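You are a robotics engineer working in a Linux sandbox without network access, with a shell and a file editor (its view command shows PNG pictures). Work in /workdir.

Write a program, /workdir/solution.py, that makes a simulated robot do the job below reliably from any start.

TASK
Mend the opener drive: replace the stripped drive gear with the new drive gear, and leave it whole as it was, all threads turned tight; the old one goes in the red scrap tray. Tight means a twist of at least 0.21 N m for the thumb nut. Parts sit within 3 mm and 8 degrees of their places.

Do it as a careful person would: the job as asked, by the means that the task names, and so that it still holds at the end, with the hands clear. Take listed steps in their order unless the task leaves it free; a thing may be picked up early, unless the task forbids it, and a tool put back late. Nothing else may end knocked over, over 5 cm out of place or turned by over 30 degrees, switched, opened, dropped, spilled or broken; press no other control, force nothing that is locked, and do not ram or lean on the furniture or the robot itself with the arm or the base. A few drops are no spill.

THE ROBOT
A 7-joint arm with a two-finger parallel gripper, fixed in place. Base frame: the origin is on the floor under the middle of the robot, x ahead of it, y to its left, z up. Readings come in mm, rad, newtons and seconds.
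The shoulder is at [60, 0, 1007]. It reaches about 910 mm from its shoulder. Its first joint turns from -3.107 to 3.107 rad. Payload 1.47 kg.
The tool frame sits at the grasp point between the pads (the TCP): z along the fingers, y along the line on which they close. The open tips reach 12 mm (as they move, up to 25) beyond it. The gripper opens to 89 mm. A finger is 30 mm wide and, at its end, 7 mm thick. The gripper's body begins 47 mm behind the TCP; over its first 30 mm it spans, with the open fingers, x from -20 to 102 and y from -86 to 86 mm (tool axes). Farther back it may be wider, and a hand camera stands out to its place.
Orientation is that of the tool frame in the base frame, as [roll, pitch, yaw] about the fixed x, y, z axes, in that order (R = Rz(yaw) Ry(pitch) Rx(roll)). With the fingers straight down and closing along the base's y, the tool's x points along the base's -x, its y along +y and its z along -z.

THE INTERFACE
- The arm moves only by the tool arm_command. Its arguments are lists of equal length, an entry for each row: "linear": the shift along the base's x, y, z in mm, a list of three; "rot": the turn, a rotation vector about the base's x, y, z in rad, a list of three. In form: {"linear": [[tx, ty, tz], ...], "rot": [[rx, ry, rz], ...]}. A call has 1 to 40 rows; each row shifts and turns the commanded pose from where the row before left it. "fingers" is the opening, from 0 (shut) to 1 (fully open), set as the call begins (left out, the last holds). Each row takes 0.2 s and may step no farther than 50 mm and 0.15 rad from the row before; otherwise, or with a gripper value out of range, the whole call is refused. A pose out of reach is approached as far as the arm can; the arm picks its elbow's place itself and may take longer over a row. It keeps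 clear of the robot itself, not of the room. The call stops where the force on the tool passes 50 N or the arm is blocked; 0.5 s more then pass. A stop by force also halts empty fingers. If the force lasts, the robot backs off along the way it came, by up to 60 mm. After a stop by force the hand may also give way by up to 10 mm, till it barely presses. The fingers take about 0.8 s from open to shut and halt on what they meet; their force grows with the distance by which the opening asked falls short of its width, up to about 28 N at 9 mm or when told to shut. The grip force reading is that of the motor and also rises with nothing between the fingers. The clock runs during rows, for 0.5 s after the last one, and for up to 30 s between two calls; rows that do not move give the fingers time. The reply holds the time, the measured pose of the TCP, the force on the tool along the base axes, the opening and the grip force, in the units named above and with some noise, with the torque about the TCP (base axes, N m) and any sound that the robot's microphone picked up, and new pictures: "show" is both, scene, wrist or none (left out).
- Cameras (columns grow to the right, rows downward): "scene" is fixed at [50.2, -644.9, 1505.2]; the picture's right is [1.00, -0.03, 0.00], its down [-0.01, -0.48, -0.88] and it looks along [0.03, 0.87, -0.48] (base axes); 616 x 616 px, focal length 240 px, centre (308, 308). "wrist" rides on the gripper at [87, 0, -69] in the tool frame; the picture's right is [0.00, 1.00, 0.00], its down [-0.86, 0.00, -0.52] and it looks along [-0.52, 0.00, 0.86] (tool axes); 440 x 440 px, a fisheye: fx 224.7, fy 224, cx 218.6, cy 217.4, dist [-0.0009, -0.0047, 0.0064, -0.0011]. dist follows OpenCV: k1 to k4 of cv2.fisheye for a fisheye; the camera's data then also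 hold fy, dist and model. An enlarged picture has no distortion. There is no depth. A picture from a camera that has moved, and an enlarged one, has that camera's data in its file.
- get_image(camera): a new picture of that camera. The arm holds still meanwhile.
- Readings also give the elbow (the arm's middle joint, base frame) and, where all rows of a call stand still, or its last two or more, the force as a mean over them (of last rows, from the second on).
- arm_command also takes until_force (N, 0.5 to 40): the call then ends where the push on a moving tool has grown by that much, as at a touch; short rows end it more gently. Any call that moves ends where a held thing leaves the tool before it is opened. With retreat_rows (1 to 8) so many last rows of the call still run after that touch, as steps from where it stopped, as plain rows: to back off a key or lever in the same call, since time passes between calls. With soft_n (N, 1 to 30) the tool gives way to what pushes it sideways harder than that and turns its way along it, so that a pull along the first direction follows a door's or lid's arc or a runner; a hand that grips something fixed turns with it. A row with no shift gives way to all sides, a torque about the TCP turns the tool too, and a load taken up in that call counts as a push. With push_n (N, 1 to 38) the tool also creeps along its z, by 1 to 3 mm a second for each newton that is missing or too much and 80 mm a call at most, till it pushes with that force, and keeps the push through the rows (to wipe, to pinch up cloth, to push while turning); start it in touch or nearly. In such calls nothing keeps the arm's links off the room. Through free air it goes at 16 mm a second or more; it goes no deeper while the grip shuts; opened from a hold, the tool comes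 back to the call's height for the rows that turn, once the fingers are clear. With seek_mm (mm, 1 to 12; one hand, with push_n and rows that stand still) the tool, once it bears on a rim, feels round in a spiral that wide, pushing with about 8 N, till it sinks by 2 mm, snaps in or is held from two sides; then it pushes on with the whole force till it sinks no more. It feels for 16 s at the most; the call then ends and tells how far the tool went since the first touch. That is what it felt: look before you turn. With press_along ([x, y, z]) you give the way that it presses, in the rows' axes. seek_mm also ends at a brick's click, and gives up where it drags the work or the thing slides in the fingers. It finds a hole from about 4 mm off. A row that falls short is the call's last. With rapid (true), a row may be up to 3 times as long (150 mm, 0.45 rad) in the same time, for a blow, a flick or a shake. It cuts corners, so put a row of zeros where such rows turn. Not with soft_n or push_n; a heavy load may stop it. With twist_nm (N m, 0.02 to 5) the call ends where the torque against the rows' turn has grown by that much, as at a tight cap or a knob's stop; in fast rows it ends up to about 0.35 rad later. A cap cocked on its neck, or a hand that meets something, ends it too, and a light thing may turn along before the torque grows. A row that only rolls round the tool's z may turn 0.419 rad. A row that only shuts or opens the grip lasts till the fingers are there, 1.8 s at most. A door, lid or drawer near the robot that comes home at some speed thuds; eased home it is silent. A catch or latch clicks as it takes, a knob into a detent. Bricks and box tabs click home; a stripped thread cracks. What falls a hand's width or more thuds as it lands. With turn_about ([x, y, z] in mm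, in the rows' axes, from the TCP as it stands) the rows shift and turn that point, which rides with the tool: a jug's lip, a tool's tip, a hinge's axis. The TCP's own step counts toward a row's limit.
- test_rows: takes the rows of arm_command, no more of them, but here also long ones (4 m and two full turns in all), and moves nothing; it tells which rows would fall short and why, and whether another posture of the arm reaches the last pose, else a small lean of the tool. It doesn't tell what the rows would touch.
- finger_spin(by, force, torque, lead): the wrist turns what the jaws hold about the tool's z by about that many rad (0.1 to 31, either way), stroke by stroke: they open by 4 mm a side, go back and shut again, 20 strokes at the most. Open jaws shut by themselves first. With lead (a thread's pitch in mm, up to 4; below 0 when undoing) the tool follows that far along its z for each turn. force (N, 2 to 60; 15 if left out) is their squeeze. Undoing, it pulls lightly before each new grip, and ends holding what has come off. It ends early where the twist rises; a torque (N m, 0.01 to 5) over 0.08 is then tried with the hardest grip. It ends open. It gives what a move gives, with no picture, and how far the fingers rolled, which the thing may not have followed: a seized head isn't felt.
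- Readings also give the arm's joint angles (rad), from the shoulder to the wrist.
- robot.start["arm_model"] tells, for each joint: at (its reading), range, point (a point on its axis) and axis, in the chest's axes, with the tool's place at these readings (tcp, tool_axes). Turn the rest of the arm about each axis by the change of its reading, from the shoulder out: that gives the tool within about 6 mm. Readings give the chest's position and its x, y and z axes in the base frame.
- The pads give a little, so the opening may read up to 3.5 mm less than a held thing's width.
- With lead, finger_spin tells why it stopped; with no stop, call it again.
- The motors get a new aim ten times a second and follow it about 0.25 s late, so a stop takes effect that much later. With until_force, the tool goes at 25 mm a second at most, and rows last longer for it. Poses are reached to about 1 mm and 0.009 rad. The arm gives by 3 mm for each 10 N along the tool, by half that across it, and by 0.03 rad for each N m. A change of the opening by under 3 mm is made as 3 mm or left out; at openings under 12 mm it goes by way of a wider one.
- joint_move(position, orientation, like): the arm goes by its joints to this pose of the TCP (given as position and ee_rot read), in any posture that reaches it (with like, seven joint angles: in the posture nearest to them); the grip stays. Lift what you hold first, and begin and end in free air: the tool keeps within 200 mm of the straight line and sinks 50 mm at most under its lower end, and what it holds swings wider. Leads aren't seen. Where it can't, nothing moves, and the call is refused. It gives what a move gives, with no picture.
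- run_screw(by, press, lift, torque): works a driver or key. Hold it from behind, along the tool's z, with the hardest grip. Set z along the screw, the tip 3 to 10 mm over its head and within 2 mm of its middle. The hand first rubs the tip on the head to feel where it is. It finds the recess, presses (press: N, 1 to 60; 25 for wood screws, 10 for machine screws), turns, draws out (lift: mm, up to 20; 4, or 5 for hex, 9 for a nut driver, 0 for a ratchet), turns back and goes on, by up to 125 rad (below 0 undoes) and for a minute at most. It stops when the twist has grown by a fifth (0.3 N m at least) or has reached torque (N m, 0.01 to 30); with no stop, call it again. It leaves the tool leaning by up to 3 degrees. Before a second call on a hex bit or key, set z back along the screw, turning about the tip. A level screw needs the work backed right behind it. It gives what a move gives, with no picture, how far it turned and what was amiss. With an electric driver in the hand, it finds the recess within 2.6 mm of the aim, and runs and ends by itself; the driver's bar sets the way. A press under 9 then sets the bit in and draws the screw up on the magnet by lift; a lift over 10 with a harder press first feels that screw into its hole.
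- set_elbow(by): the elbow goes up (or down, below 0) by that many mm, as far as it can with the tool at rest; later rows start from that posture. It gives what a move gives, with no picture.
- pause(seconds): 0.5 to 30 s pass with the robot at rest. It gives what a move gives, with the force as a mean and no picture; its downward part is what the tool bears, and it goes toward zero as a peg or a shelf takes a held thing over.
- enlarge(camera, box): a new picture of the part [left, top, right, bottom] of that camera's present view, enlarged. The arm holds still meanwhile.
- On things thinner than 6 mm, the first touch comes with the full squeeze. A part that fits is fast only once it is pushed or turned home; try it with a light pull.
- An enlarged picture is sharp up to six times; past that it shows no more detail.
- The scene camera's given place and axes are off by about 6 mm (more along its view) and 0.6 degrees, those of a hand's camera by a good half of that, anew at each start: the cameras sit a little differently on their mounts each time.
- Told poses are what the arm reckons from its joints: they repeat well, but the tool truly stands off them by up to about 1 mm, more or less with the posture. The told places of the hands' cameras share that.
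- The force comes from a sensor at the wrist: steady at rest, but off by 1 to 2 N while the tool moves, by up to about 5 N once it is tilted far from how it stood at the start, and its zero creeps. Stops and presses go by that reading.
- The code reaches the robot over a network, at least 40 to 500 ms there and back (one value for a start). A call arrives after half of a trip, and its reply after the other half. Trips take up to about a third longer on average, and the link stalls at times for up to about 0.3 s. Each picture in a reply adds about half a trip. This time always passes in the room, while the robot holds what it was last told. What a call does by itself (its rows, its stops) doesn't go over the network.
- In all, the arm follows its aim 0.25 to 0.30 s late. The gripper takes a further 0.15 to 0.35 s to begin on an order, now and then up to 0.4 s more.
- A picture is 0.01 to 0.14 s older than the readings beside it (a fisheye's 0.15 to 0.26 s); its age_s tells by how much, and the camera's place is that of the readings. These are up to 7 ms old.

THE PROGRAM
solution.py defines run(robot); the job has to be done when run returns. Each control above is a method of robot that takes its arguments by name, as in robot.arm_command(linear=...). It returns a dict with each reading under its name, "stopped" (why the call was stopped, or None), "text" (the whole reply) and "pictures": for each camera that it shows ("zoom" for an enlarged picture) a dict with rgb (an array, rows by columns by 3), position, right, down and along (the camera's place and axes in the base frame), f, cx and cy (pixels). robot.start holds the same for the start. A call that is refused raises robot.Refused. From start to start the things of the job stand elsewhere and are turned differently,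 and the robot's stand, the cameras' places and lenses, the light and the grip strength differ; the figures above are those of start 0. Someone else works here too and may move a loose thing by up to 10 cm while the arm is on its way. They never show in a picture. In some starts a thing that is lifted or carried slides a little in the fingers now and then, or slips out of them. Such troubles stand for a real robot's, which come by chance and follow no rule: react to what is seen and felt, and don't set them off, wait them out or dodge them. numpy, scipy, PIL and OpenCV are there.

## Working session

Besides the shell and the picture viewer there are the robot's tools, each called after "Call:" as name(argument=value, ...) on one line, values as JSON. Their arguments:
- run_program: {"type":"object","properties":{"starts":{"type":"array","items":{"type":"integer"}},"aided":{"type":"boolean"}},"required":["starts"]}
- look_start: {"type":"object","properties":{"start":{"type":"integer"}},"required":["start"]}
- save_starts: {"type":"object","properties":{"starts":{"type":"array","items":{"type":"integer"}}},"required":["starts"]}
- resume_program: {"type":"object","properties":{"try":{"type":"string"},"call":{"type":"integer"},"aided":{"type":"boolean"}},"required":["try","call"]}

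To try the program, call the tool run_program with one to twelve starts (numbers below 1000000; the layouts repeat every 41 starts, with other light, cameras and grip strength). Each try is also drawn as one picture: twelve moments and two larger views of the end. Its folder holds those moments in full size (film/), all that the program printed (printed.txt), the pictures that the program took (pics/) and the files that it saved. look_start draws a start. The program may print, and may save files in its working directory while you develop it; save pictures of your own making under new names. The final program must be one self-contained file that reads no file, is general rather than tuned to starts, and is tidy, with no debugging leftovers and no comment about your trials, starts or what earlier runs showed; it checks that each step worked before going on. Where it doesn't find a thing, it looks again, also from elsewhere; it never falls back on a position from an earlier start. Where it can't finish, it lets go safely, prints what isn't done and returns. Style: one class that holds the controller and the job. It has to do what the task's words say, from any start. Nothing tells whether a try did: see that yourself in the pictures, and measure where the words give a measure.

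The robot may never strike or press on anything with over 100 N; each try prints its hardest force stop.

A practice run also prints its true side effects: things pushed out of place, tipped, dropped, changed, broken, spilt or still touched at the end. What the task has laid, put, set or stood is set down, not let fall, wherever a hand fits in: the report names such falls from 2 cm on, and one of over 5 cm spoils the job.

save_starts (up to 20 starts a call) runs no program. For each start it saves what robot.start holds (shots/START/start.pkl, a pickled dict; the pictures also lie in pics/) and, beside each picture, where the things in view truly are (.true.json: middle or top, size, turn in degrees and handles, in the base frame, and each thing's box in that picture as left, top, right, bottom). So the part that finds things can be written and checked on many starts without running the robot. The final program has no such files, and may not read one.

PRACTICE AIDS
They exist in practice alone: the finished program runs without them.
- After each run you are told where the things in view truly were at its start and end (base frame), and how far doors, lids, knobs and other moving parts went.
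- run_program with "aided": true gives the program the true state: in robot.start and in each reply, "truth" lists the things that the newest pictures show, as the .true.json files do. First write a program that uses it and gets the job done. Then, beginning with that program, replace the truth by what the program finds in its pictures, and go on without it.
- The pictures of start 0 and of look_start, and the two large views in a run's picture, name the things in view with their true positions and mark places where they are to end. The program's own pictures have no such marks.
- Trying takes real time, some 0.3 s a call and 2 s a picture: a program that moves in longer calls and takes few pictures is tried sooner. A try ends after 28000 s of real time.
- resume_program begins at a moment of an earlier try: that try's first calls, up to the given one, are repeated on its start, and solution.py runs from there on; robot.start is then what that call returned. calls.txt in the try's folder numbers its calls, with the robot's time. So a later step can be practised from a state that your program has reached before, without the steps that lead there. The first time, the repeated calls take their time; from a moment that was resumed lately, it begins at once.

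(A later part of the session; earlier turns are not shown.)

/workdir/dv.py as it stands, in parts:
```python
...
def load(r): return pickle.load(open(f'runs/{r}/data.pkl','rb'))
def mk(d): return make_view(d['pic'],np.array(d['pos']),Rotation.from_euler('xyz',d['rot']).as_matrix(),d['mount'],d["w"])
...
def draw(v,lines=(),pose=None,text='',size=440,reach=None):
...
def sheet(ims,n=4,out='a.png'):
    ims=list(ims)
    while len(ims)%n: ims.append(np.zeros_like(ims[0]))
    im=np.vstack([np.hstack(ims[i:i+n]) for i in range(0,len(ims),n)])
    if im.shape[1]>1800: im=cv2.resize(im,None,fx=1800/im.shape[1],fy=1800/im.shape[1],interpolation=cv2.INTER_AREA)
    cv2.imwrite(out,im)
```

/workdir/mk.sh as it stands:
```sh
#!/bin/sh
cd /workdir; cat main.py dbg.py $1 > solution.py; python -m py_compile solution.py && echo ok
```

```bash
cd /workdir; sed -n '560,680p' runs/021_start1/printed.txt | cut -c1-260; cat dv.py
```

```text
    . 326 t497 [ 0.   -0.04  0.  ] [-0. -0. -0.] ((fingers, 0.47)) -> [533.7, 73.2, 903.1] F [-0.5, -0.3, -0.6] T 0.01 w 41.6 q7 -1.377  
    . 327 t498 [  0.     0.   -86.38] [-0.  0. -0.] () -> [533.0, 73.6, 816.7] F [-0.4, -0.4, -0.5] T 0.0 w 41.6 q7 -1.304  
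    > inspect (nut, P([533.29  73.1  739.73] yaw -157.6 tilt 0.0 sc 0.83))  t498 call 327
      * view 56
      ~ fit P([533.48  72.94 740.09] yaw -157.6 tilt 0.3 sc 0.89)
    < inspect P([533.46  72.92 739.96] yaw -157.8 tilt 0.0 sc 0.90) ERR [-0.54 -1.08 -0.04] yaw 0.2 tilt 0.0 vs 0 cpu 0.2
    . 330 t502 [  0.17  -0.18 -49.78] [-0.  0. -0.] ((until_force, 8)) -> [532.8, 72.7, 766.4] F [-0.4, -0.2, -0.6] T 0.02 w 41.6 q7 -1.248  
    . 331 t504 [0. 0. 0.] [0. 0. 0.] ((fingers, 0.00)) -> [532.8, 72.6, 766.4] F [-0.5, -0.1, -0.4] T 0.02 w 29.5 q7 -1.248  
    . 332 t510 [  0.     0.   136.16] [ 0. -0.  0.] () -> [533.1, 73.0, 902.4] F [-0.4, 0.0, -1.0] T 0.01 w 29.3 q7 -1.379  
  < pick True  cpu 0.3
  > measure_hold ()  t510 call 332
    * view 57
    ~ fit P([533.38  73.65 876.09] yaw -160.3 tilt 0.6 sc 0.81)
  < measure_hold True ERR [ 0.39 -0.4   0.09] yaw -0.3 tilt 0.6 vs 0 hold P([ 0.65  0.34 25.81] yaw -109.5 tilt 0.6 sc -1.00) pitch 0.009 cpu 0.2
  > put_on ()  t511 call 334
    . 335 t512 [116.37 -63.66   0.  ] [-0.01 -0.    0.45] () -> [585.4, 43.9, 901.3] F [-0.3, -0.2, -0.6] T 0.02 w 0.0 q7 -1.602 stopped in row 4: the held thing left the tool; the commanded pose is now the measured one ['heard: thud']
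  < put_on RAISED InterruptedError()
  > recover (nut)  t512 call 335
    . 336 t514 [0. 0. 0.] [0. 0. 0.] ((fingers, 0.47)) -> [585.8, 43.9, 901.0] F [-0.7, 0.0, -0.8] T 0.0 w 42.4 q7 -1.604  
    > locate (nut) {'fallen': True} t516 call 337
      . 338 t518 [0.1  0.74 1.52] [-0.  -0.  -0.2] ((fingers, 0.47)) -> [585.1, 44.7, 903.3] F [-0.5, -0.2, -0.5] T 0.01 w 42.4 q7 -1.403  
      > sight (nut, [585.5   44.64 875.49], 110, (0, 30, 65, 100))  t518 call 338
        * view 58
        ~ search thumb nut (P([575.5  110.64 739.82] yaw 0.0 tilt 0.0 sc 0.99), P([627.5  -11.36 739.82] yaw 0.0 tilt 0.0 sc 0.58), P([635.5   14.64 739.82] yaw 0.0 tilt 0.0 sc 0.57), P([615.5  -35.36 739.82] yaw 0.0 tilt 0.0 sc 0.57))
        ~ search thumb nut (P([627.89  31.78 769.82] yaw 0.0 tilt 0.0 sc 0.56), P([621.89   5.78 769.82] yaw 0.0 tilt 0.0 sc 0.56), P([695.89 -38.22 769.82] yaw 0.0 tilt 0.0 sc 0.49), P([623.89 -12.22 769.82] yaw 0.0 tilt 0.0 sc 0.49))
        ~ search thumb nut (P([613.89  29.78 804.82] yaw 0.0 tilt 0.0 sc 0.59), P([621.89  55.78 804.82] yaw 0.0 tilt 0.0 sc 0.52), P([675.89  -6.22 804.82] yaw 0.0 tilt 0.0 sc 0.50), P([617.89  13.78 804.82] yaw 0.0 tilt 0.0 sc 0.45))
        ~ search thumb nut (P([613.89  71.78 839.82] yaw 0.0 tilt 0.0 sc 0.54), P([607.89  49.78 839.82] yaw 0.0 tilt 0.0 sc 0.52), P([651.89  27.78 839.82] yaw 0.0 tilt 0.0 sc 0.48), P([625.89  83.78 839.82] yaw 0.0 tilt 0.0 sc 0.44))
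        > inspect (nut, P([575.5  110.64 739.82] yaw 0.0 tilt 0.0 sc 0.99))  t518 call 340
          * view 59
          ~ fit P([576.76 111.63 741.39] yaw -4.1 tilt 7.4 sc 0.69)
        < inspect P([575.34 111.52 739.67] yaw -4.6 tilt 0.0 sc 0.70) ERR [ 0.34 -0.48 -0.33] yaw 0.4 tilt 0.0 vs 0 cpu 0.2
      < sight True ERR [ 0.34 -0.48 -0.33] yaw 0.4 tilt 0.0 vs 0 cpu 0.4
    < locate None  cpu 0.4
  < recover None  cpu 0.4
  > pick (nut)  t518 call 341
    > plan_grasp (nut)  t518 call 341
    < plan_grasp (-1.18, 0.00)  cpu 0.0
    . 342 t521 [-10.16  66.88   0.  ] [-0.   -0.    0.39] ((fingers, 0.47)) -> [575.5, 111.3, 902.5] F [-0.3, -0.3, -0.5] T 0.0 w 42.4 q7 -1.646  
    . 343 t522 [  0.     0.   -86.44] [ 0. -0.  0.] () -> [576.0, 111.5, 816.7] F [-0.4, -0.4, -0.7] T 0.01 w 42.4 q7 -1.593  
    > inspect (nut, P([575.34 111.52 739.67] yaw -154.6 tilt 0.0 sc 0.70))  t522 call 343
      * view 60
      ~ fit P([575.67 110.87 739.95] yaw -155.0 tilt 0.5 sc 0.87)
    < inspect P([575.63 110.96 739.94] yaw -155.1 tilt 0.0 sc 0.90) ERR [ 0.63 -1.04 -0.06] yaw -0.1 tilt 0.0 vs 0 cpu 0.3
    . 346 t526 [  0.22  -0.56 -49.73] [-0. -0. -0.] ((until_force, 8)) -> [575.7, 110.6, 766.8] F [-0.5, -0.4, -0.3] T 0.01 w 42.4 q7 -1.553  
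    . 347 t528 [0. 0. 0.] [0. 0. 0.] ((fingers, 0.00)) -> [575.6, 110.5, 766.6] F [-0.5, -0.5, -0.5] T 0.02 w 30.0 q7 -1.553  
    . 348 t533 [  0.     0.   136.17] [-0.  0.  0.] () -> [575.5, 110.7, 902.3] F [-0.4, -0.3, -1.1] T 0.0 w 30.0 q7 -1.655  
  < pick True  cpu 0.3
  > measure_hold ()  t533 call 348
    * view 61
    ~ fit P([575.5  111.08 875.92] yaw -155.0 tilt 0.1 sc 0.84)
  < measure_hold True ERR [ 0.51 -0.91 -0.08] yaw 0.0 tilt 0.1 vs 0 hold P([ 0.43  0.05 26.18] yaw -92.3 tilt 0.3 sc -1.00) pitch -0.003 cpu 0.2
  > put_on ()  t534 call 350
    . 351 t536 [  74.44 -101.65    0.  ] [0.   0.   0.05] () -> [649.5, 8.6, 902.2] F [-0.3, -0.4, -1.0] T 0.01 w 30.0 q7 -1.88  
    > measure_hold ()  t536 call 351
      * view 62
      ~ fit P([649.19   9.23 876.14] yaw -152.3 tilt 0.3 sc 0.84)
    < measure_hold True ERR [ 0.22 -0.76  0.14] yaw -0.3 tilt 0.3 vs 0 hold P([ 0.2   0.17 26.07] yaw -92.3 tilt 0.3 sc -1.00) pitch -0.003 cpu 0.2
    . 354 t538 [-0.21  0.26 -5.92] [-0. -0. -0.] () -> [649.6, 8.9, 896.6] F [-0.4, -0.7, -1.2] T 0.01 w 30.0 q7 -1.876  
    > slide_on (121.90)  t538 call 354
      . 355 t540 [  0.     0.   -11.82] [-0. -0. -0.] ((until_force, 10)) -> [650.1, 9.5, 888.7] F [-1.8, 0.7, 5.2] T 0.01 w 29.5 q7 -1.873  
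    < slide_on True  cpu 0.0
    > screw_on ()  t540 call 355
      . 356 t541 [0.   0.   2.44] [0. 0. 0.] () -> [650.1, 9.5, 888.7] F [-0.1, 0.6, 2.3] T 0.02 w 29.5 q7 -1.874  
      . 357 t547 [ 0.28  0.53 -0.95] [ 0.    0.   -3.87] ((twist_nm, 0.13)) -> [650.5, 12.3, 887.1] F [2.1, 2.4, -0.4] T 0.05 w 30.0 q7 1.792  
      . 358 t548 [0.  0.  1.2] [0. 0. 0.] () -> [650.4, 12.2, 887.1] F [5.0, 3.0, -2.4] T 0.04 w 30.0 q7 1.789  
      . 359 t550 [0. 0. 0.] [0. 0. 0.] ((fingers, 0.47)) -> [650.4, 12.2, 887.0] F [-0.4, -0.3, -0.3] T 0.0 w 42.0 q7 1.792  
      . 360 t552 [0. 0. 0.] [0.   0.01 3.79] () -> [649.3, 8.8, 887.9] F [-0.2, -0.9, -0.1] T 0.01 w 42.0 q7 -1.805  
      . 361 t553 [-0.01  0.38 -0.25] [ 0. -0.  0.] () -> [649.2, 9.8, 888.0] F [-0.7, -0.7, -0.4] T 0.01 w 42.0 q7 -1.798  
      . 362 t555 [0. 0. 0.] [0. 0. 0.] ((fingers, 0.00)) -> [649.7, 10.1, 888.2] F [1.6, 0.2, -0.6] T 0.01 w 29.5 q7 -1.798  
      . 363 t556 [ 0.   0.  -1.2] [0. 0. 0.] () -> [649.7, 10.1, 888.2] F [0.9, 0.4, 2.4] T 0.0 w 29.5 q7 -1.798  
      . 364 t560 [ 0.    0.   -0.91] [-0.  -0.  -3.8] ((twist_nm, 0.13)) -> [649.9, 10.2, 887.3] F [3.0, 0.8, 0.7] T 0.04 w 29.5 q7 1.785  
      . 365 t561 [0.  0.  1.2] [0. 0. 0.] () -> [649.9, 10.2, 887.3] F [4.1, 0.8, -0.5] T 0.04 w 29.5 q7 1.785  
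      . 366 t562 [0. 0. 0.] [0. 0. 0.] ((fingers, 0.47)) -> [649.9, 10.2, 887.2] F [-0.3, -0.7, -0.7] T 0.0 w 41.6 q7 1.787  
      . 367 t565 [0. 0. 0.] [0.   0.   3.79] () -> [649.3, 9.8, 887.4] F [-0.5, -0.6, -0.5] T 0.01 w 41.6 q7 -1.798  
      . 368 t566 [ 0.09  0.   -0.22] [-0.  0.  0.] () -> [649.5, 9.8, 887.6] F [-0.4, -0.6, -0.2] T 0.01 w 41.6 q7 -1.794  
      . 369 t567 [ 0.    0.   -0.42] [-0. -0.  0.] () -> [649.4, 9.8, 887.6] F [-0.5, -0.3, -0.2] T 0.01 w 41.6 q7 -1.794  
      . 370 t568 [0. 0. 0.] [0. 0. 0.] ((fingers, 0.00)) -> [650.0, 9.3, 887.8] F [0.0, 0.0, 2.1] T 0.0 w 28.8 q7 -1.789  
      . 371 t569 [ 0.   0.  -1.2] [0. 0. 0.] () -> [650.0, 9.3, 887.7] F [-1.6, -0.3, 3.4] T 0.0 w 28.8 q7 -1.789  
      . 372 t574 [ 0.   0.  -0.9] [ 0.    0.   -3.79] ((twist_nm, 0.13)) -> [650.0, 10.9, 887.0] F [0.9, 1.3, 1.7] T 0.03 w 28.8 q7 1.78  
      . 373 t574 [0.  0.  1.2] [0. 0. 0.] () -> [650.0, 10.9, 887.0] F [1.6, 1.4, 0.5] T 0.03 w 28.8 q7 1.778  
      . 374 t576 [0. 0. 0.] [0. 0. 0.] ((fingers, 0.47)) -> [649.8, 9.6, 887.1] F [-0.3, -0.4, -0.5] T 0.01 w 42.4 q7 1.785  
      . 375 t578 [0. 0. 0.] [-0.   -0.    3.78] () -> [649.4, 9.4, 887.4] F [-0.6, -0.6, -0.4] T 0.01 w 42.4 q7 -1.794  
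      . 376 t579 [ 0.    0.   -1.12] [ 0.  0. -0.] () -> [649.3, 9.2, 886.1] F [-0.6, -0.5, -0.6] T 0.01 w 42.4 q7 -1.789  
      . 377 t581 [0. 0. 0.] [0. 0. 0.] ((fingers, 0.00)) -> [649.8, 9.4, 886.3] F [1.9, 0.2, -0.3] T 0.01 w 29.5 q7 -1.789  
      . 378 t582 [ 0.   0.  -1.2] [0. 0. 0.] () -> [649.8, 9.4, 886.2] F [-0.5, -0.3, 1.8] T 0.0 w 29.5 q7 -1.789  
      . 379 t586 [ 0.   0.  -0.9] [ 0.    0.   -3.79] ((twist_nm, 0.13)) -> [650.1, 10.8, 885.1] F [0.5, 1.8, 1.9] T 0.03 w 29.5 q7 1.784  
      . 380 t587 [0.  0.  1.2] [0. 0. 0.] () -> [650.1, 10.8, 885.1] F [1.5, 1.8, -0.3] T 0.04 w 29.5 q7 1.784  
      . 381 t588 [0. 0. 0.] [0. 0. 0.] ((fingers, 0.47)) -> [649.7, 9.4, 886.2] F [-0.5, -0.4, -0.6] T 0.01 w 41.6 q7 1.782  
      . 382 t591 [0. 0. 0.] [-0.   -0.    3.78] () -> [649.5, 9.6, 885.6] F [-0.7, -0.4, -0.1] T 0.01 w 41.6 q7 -1.787  
      . 383 t592 [ 0.    0.   -0.22] [-0.  0. -0.] () -> [649.7, 9.5, 885.8] F [-0.5, -0.3, -0.4] T 0.01 w 41.6 q7 -1.784  
      . 384 t592 [ 0.    0.   -0.42] [0. 0. 0.] () -> [649.6, 9.4, 885.8] F [-0.5, -0.4, -0.5] T 0.01 w 41.6 q7 -1.784  
      . 385 t594 [0. 0. 0.] [0. 0. 0.] ((fingers, 0.00)) -> [649.8, 9.5, 885.9] F [0.3, -0.1, -0.3] T 0.01 w 30.0 q7 -1.784  
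      . 386 t595 [ 0.   0.  -1.2] [0. 0. 0.] () -> [649.9, 9.5, 885.9] F [-0.9, -0.3, 1.7] T 0.01 w 30.0 q7 -1.784  
      . 387 t599 [ 0.   0.  -0.9] [ 0.    0.   -3.78] ((twist_nm, 0.13)) -> [650.1, 10.7, 884.8] F [0.6, 2.3, 2.2] T 0.04 w 30.0 q7 1.782  
      . 388 t600 [0.  0.  1.2] [0. 0. 0.] () -> [650.1, 10.7, 884.8] F [1.7, 1.8, 0.9] T 0.04 w 30.0 q7 1.785  
      . 389 t601 [0. 0. 0.] [0. 0. 0.] ((fingers, 0.47)) -> [649.9, 9.7, 885.5] F [-0.4, -0.3, -0.3] T 0.01 w 42.0 q7 1.787  
      . 390 t604 [0. 0. 0.] [-0.   -0.    3.79] () -> [649.6, 10.0, 885.1] F [-0.5, -0.4, -0.3] T 0.01 w 42.0 q7 -1.791  
      . 391 t605 [ 0.    0.   -0.63] [0. 0. 0.] () -> [649.7, 9.7, 885.2] F [-0.5, -0.6, -0.3] T 0.01 w 42.0 q7 -1.785  
      . 392 t606 [ 0.    0.   -0.73] [ 0.  0. -0.] () -> [649.4, 9.9, 884.0] F [-0.4, -0.5, -0.2] T 0.02 w 42.0 q7 -1.785  
      . 393 t607 [0. 0. 0.] [0. 0. 0.] ((fingers, 0.00)) -> [649.7, 10.0, 884.1] F [1.2, 0.0, -0.3] T 0.02 w 29.5 q7 -1.785  
      . 394 t608 [ 0.   0.  -1.2] [0. 0. 0.] () -> [649.8, 10.0, 884.1] F [-0.9, -0.5, 1.8] T 0.02 w 29.5 q7 -1.785  
      . 395 t613 [ 0.   0.  -0.9] [-0.   -0.   -3.79] ((twist_nm, 0.13)) -> [649.9, 10.2, 883.4] F [2.7, 1.2, 0.4] T 0.04 w 29.5 q7 1.78  
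      . 396 t614 [0.  0.  1.2] [0. 0. 0.] () -> [649.9, 10.2, 883.4] F [3.8, 1.0, -0.3] T 0.04 w 29.5 q7 1.78  
      . 397 t615 [0. 0. 0.] [0. 0. 0.] ((fingers, 0.47)) -> [649.9, 10.1, 883.3] F [-0.2, -0.3, -0.2] T 0.01 w 42.0 q7 1.784  
      . 398 t618 [0. 0. 0.] [0.   0.   3.78] () -> [649.7, 9.9, 884.1] F [-0.2, -0.2, -0.3] T 0.01 w 42.0 q7 -1.789  
      . 399 t618 [ 0.    0.   -0.53] [-0.  0. -0.] () -> [649.6, 9.4, 883.3] F [-0.5, -0.5, -0.4] T 0.01 w 42.0 q7 -1.784  
      . 400 t620 [0. 0. 0.] [0. 0. 0.] ((fingers, 0.00)) -> [649.8, 9.5, 883.4] F [0.5, -0.1, -0.4] T 0.03 w 29.3 q7 -1.784  
      . 401 t621 [ 0.   0.  -1.2] [0. 0. 0.] () -> [649.8, 9.5, 883.4] F [-0.9, -0.3, 2.0] T 0.03 w 29.3 q7 -1.784  
      . 402 t626 [ 0.   0.  -0.9] [ 0.   -0.   -3.78] ((twist_nm, 0.13)) -> [650.0, 10.4, 882.5] F [-0.2, 2.8, 0.1] T 0.04 w 29.3 q7 1.775  
      . 403 t626 [0.  0.  1.2] [0. 0. 0.] () -> [649.9, 10.4, 882.5] F [0.4, 3.0, -0.3] T 0.05 w 29.3 q7 1.775  
      . 404 t628 [0. 0. 0.] [0. 0. 0.] ((fingers, 0.47)) -> [649.5, 9.7, 883.7] F [-0.3, -0.1, -0.4] T 0.01 w 42.4 q7 1.778  
      . 405 t630 [0. 0. 0.] [-0.    0.    3.78] () -> [649.8, 9.5, 883.9] F [-0.8, 0.0, -0.5] T 0.0 w 42.4 q7 -1.784  
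      . 406 t631 [ 0.    0.   -1.23] [0. 0. 0.] () -> [649.6, 9.8, 882.7] F [-0.4, -0.3, -0.2] T 0.02 w 42.4 q7 -1.784  
      . 407 t632 [0. 0. 0.] [0. 0. 0.] ((fingers, 0.00)) -> [649.8, 9.9, 882.6] F [0.8, 0.1, -0.3] T 0.01 w 29.5 q7 -1.784  
      . 408 t633 [ 0.   0.  -1.2] [0. 0. 0.] () -> [649.8, 9.9, 882.6] F [-0.8, -0.2, 2.0] T 0.01 w 29.5 q7 -1.784  
      . 409 t638 [ 0.   0.  -0.9] [ 0.   -0.   -3.78] ((twist_nm, 0.13)) -> [649.9, 10.2, 881.7] F [1.9, 1.6, 0.1] T 0.03 w 29.3 q7 1.784  
      . 410 t638 [0.  0.  1.2] [0. 0. 0.] () -> [649.9, 10.2, 881.6] F [3.0, 1.6, -0.5] T 0.02 w 29.3 q7 1.784  
      . 411 t640 [0. 0. 0.] [0. 0. 0.] ((fingers, 0.47)) -> [650.0, 10.2, 881.6] F [-0.6, -0.4, -0.3] T 0.01 w 41.6 q7 1.787  
      . 412 t643 [0. 0. 0.] [-0.    0.    3.79] () -> [649.5, 9.7, 882.0] F [0.0, -0.8, -0.6] T 0.01 w 41.6 q7 -1.792  
      . 413 t644 [ 0.    0.   -0.24] [-0.  0.  0.] () -> [649.8, 9.2, 882.3] F [-0.6, -0.6, -0.1] T 0.01 w 41.6 q7 -1.789  
      . 414 t644 [ 0.    0.   -0.54] [0. 0. 0.] () -> [649.5, 9.3, 881.1] F [-0.3, -0.5, -0.1] T 0.01 w 41.6 q7 -1.787  
import pickle,time,re,sys
from main import *
import main
np.set_printoptions(precision=2,suppress=True,linewidth=200)
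NAMES={'nut':'thumb nut','limit':'limit gear','bracket':'shaft bracket','bush':'bronze bushing','old':'stripped drive gear','new':'new drive gear','tray':'red scrap tray'}
def load(r): return pickle.load(open(f'runs/{r}/data.pkl','rb'))
def mk(d): return make_view(d['pic'],np.array(d['pos']),Rotation.from_euler('xyz',d['rot']).as_matrix(),d['mount'],d["w"])
def truepose(d,name):
    t=d['truth'][NAMES[name]]
    return Record(foot=np.array(t['centre'])-Z*SHAPES[name].height/2,axes=turned(Z*np.radians(t['yaw'])),tilt=t['tilt'])
def mech(d):
    m=Mechanic.__new__(Mechanic); m.reply={'position':d['pos'],'ee_rot':d['rot'],'grip_width':d['w']}
    m.mount,m.origin,m.bearing,m.held,m.hold,m.places,m.mounted=d['mount'],d['origin'],d['bearing'],d['held'],d['hold'],dict(d['places']),set(d['mounted'])
    m.look=lambda *a,**k: mk(d); m.travel=lambda *a,**k: None; m.taken=[]
    return m
def draw(v,lines=(),pose=None,text='',size=440,reach=None):
    im=v.lens['rgb'][:,:,::-1].copy(); m=np.isnan(v.channels['light']); im[m]=im[m]*0.6+np.array([0,60,0])
    k=size/im.shape[0]; im=cv2.resize(im,(size,size))
    def dot(q,c):
        q=(q+0.5)*k-0.5
        if abs(q).max()<5000: cv2.circle(im,(int(q[0]*16),int(q[1]*16)),16,c,-1,cv2.LINE_AA,4)
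    for l in lines:
        for q in project(v,placed_outline(v,l,*pose)[0]): dot(q,(0,0,255))
        if reach:
            e=find_edges(v,l,*pose,reach); r=misfits([e],*pose)
            for q,x in zip(e.pixels,r): dot(q,(0,255,0) if abs(x)<0.3 else (0,255,255))
    cv2.putText(im,text,(4,14),0,0.45,(0,255,255),1); return im
def sheet(ims,n=4,out='a.png'):
    ims=list(ims)
    while len(ims)%n: ims.append(np.zeros_like(ims[0]))
    im=np.vstack([np.hstack(ims[i:i+n]) for i in range(0,len(ims),n)])
    if im.shape[1]>1800: im=cv2.resize(im,None,fx=1800/im.shape[1],fy=1800/im.shape[1],interpolation=cv2.INTER_AREA)
    cv2.imwrite(out,im)
```

```bash
cd /workdir; cat > t1.py <<'E'
from dv import *
A=load('021_start11'); B=load('021_start1')
ims=[]
for D,ks in ((A,(60,61,62,64)),(A,(14,22,65,13)),(B,(59,60,61,56))):
    for k in ks:
        v=mk(D[k]); ims.append(draw(v,text=D[k]['tag']))
sheet(ims,4)
E
python t1.py
```

```text
(no output)
```

View /workdir/a.png

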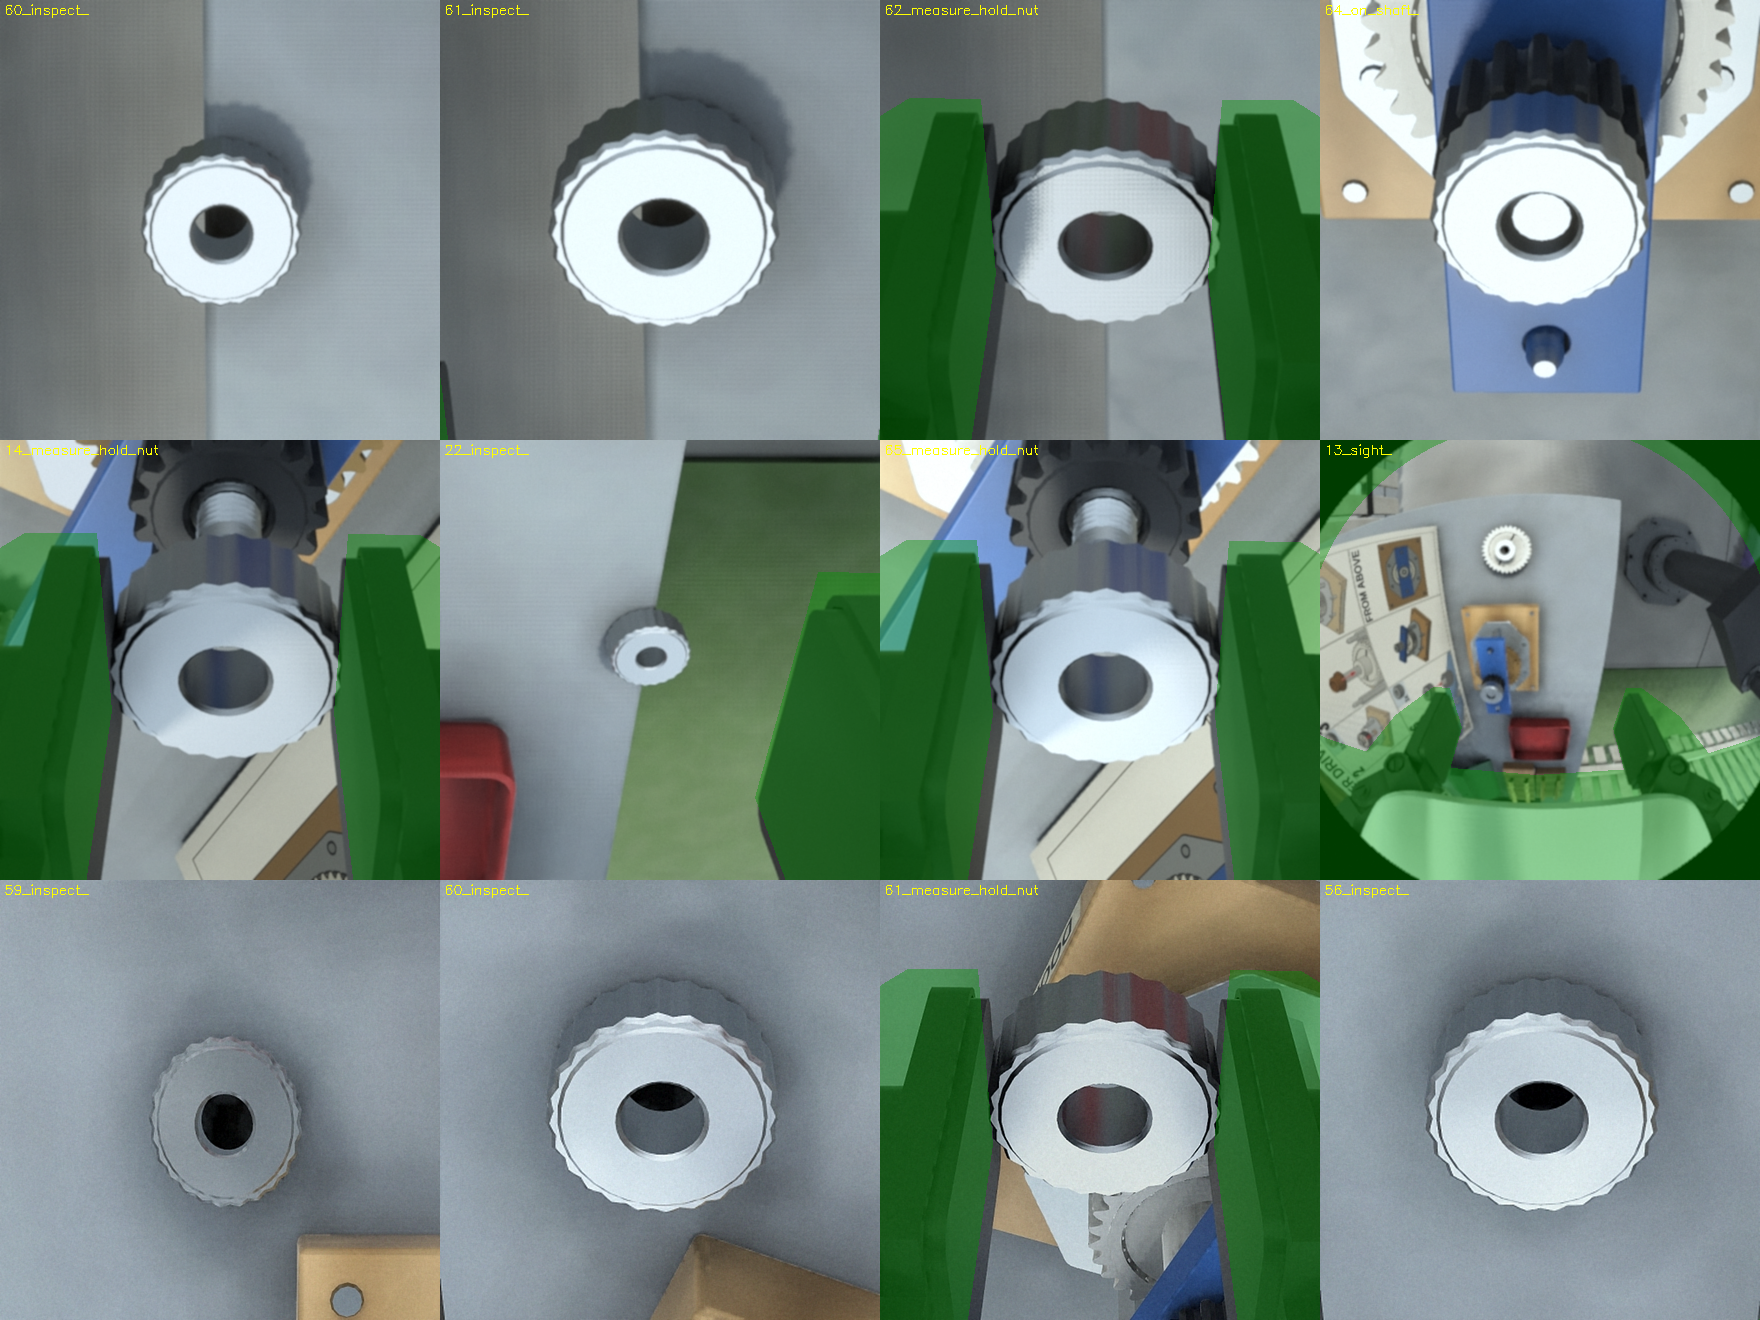

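```bash
cd /workdir; ls -ld --time-style=full-iso runs/02* runs/019* | awk '{print $7,$9}'; nproc; grep -n "left the tool\|heard" runs/019*/printed.txt runs/02*/printed.txt | cut -c1-250; ls runs/021_start11; ls runs | tr '\n' ' '
```

```text
18:58:17.802492403 runs/019_start0
18:57:44.282490989 runs/019_start3
20:51:28.718778833 runs/020_start1
20:58:57.714797770 runs/020_start11
21:02:42.346807245 runs/020_start12
21:01:11.182803400 runs/020_start17
21:03:05.870808237 runs/020_start23
21:02:02.674805572 runs/020_start5
21:55:20.264552520 runs/021_start1
21:58:14.693391191 runs/021_start11
21:54:35.094923510 runs/021_start2
21:54:28.325852151 runs/021_start20
21:56:20.181386361 runs/021_start21
21:56:53.265387756 runs/021_start6
2
runs/019_start0/printed.txt:192:    . 154 t230 [  0.     0.   -86.01] [-0. -0. -0.] () -> [395.4, 419.9, 828.0] F [-0.1, -0.1, -0.1] T -0.01 w 0.0 q7 -1.351 stopped in row 6: the held thing left the tool; the commanded pose is now the measured one 
runs/020_start23/printed.txt:448:    . 284 t430 [  0.     0.   136.22] [-0.  0.  0.] () -> [493.8, 412.0, 842.6] F [0.4, 0.1, -0.6] T -0.01 w 0.0 q7 -1.276 stopped in row 13: the held thing left the tool; the commanded pose is now the measured on 
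runs/020_start23/printed.txt:479:    . 298 t451 [  0.     0.   136.42] [ 0.  0. -0.] () -> [488.3, 405.1, 813.6] F [0.4, 0.3, -0.4] T -0.03 w 0.0 q7 -0.154 stopped in row 8: the held thing left the tool; the commanded pose is now the measured one 
runs/020_start5/printed.txt:395:    . 245 t424 [  0.     0.   136.81] [ 0. -0. -0.] () -> [246.6, 428.7, 831.1] F [-0.2, 0.0, 0.2] T 0.0 w 0.0 q7 -1.04 stopped in row 11: the held thing left the tool; the commanded pose is now the measured on 
runs/021_start1/printed.txt:575:    . 335 t512 [116.37 -63.66   0.  ] [-0.01 -0.    0.45] () -> [585.4, 43.9, 901.3] F [-0.3, -0.2, -0.6] T 0.02 w 0.0 q7 -1.602 stopped in row 4: the held thing left the tool; the commanded pose is now the measured on
runs/021_start11/printed.txt:150:    . 130 t206 [-127.89  -37.97    0.33] [ 0.   0.  -0.5] () -> [341.6, 549.9, 904.0] F [0.1, 0.3, 0.1] T 0.0 w 0.0 q7 -1.401 stopped in row 5: the held thing left the tool; the commanded pose is now the measured one 
calls.txt
data.pkl
film
film.png
pics
printed.txt
solution.py
002_start1 004_start1 005_start1 006_start1 007_start1 008_start1 009_start1 010_start1 012_start1 013_start1 014_start1 015_start1 016_start0 016_start2 017_start0 017_start2 018_start0 018_start2 018_start3 018_start4 018_start5 018_start6 019_start0 019_start3 020_start1 020_start11 020_start12 020_start17 020_start23 020_start5 021_start1 021_start11 021_start2 021_start20 021_start21 021_start6 
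```

```bash
cd /workdir; ./mk.sh
```

```text
ok
```

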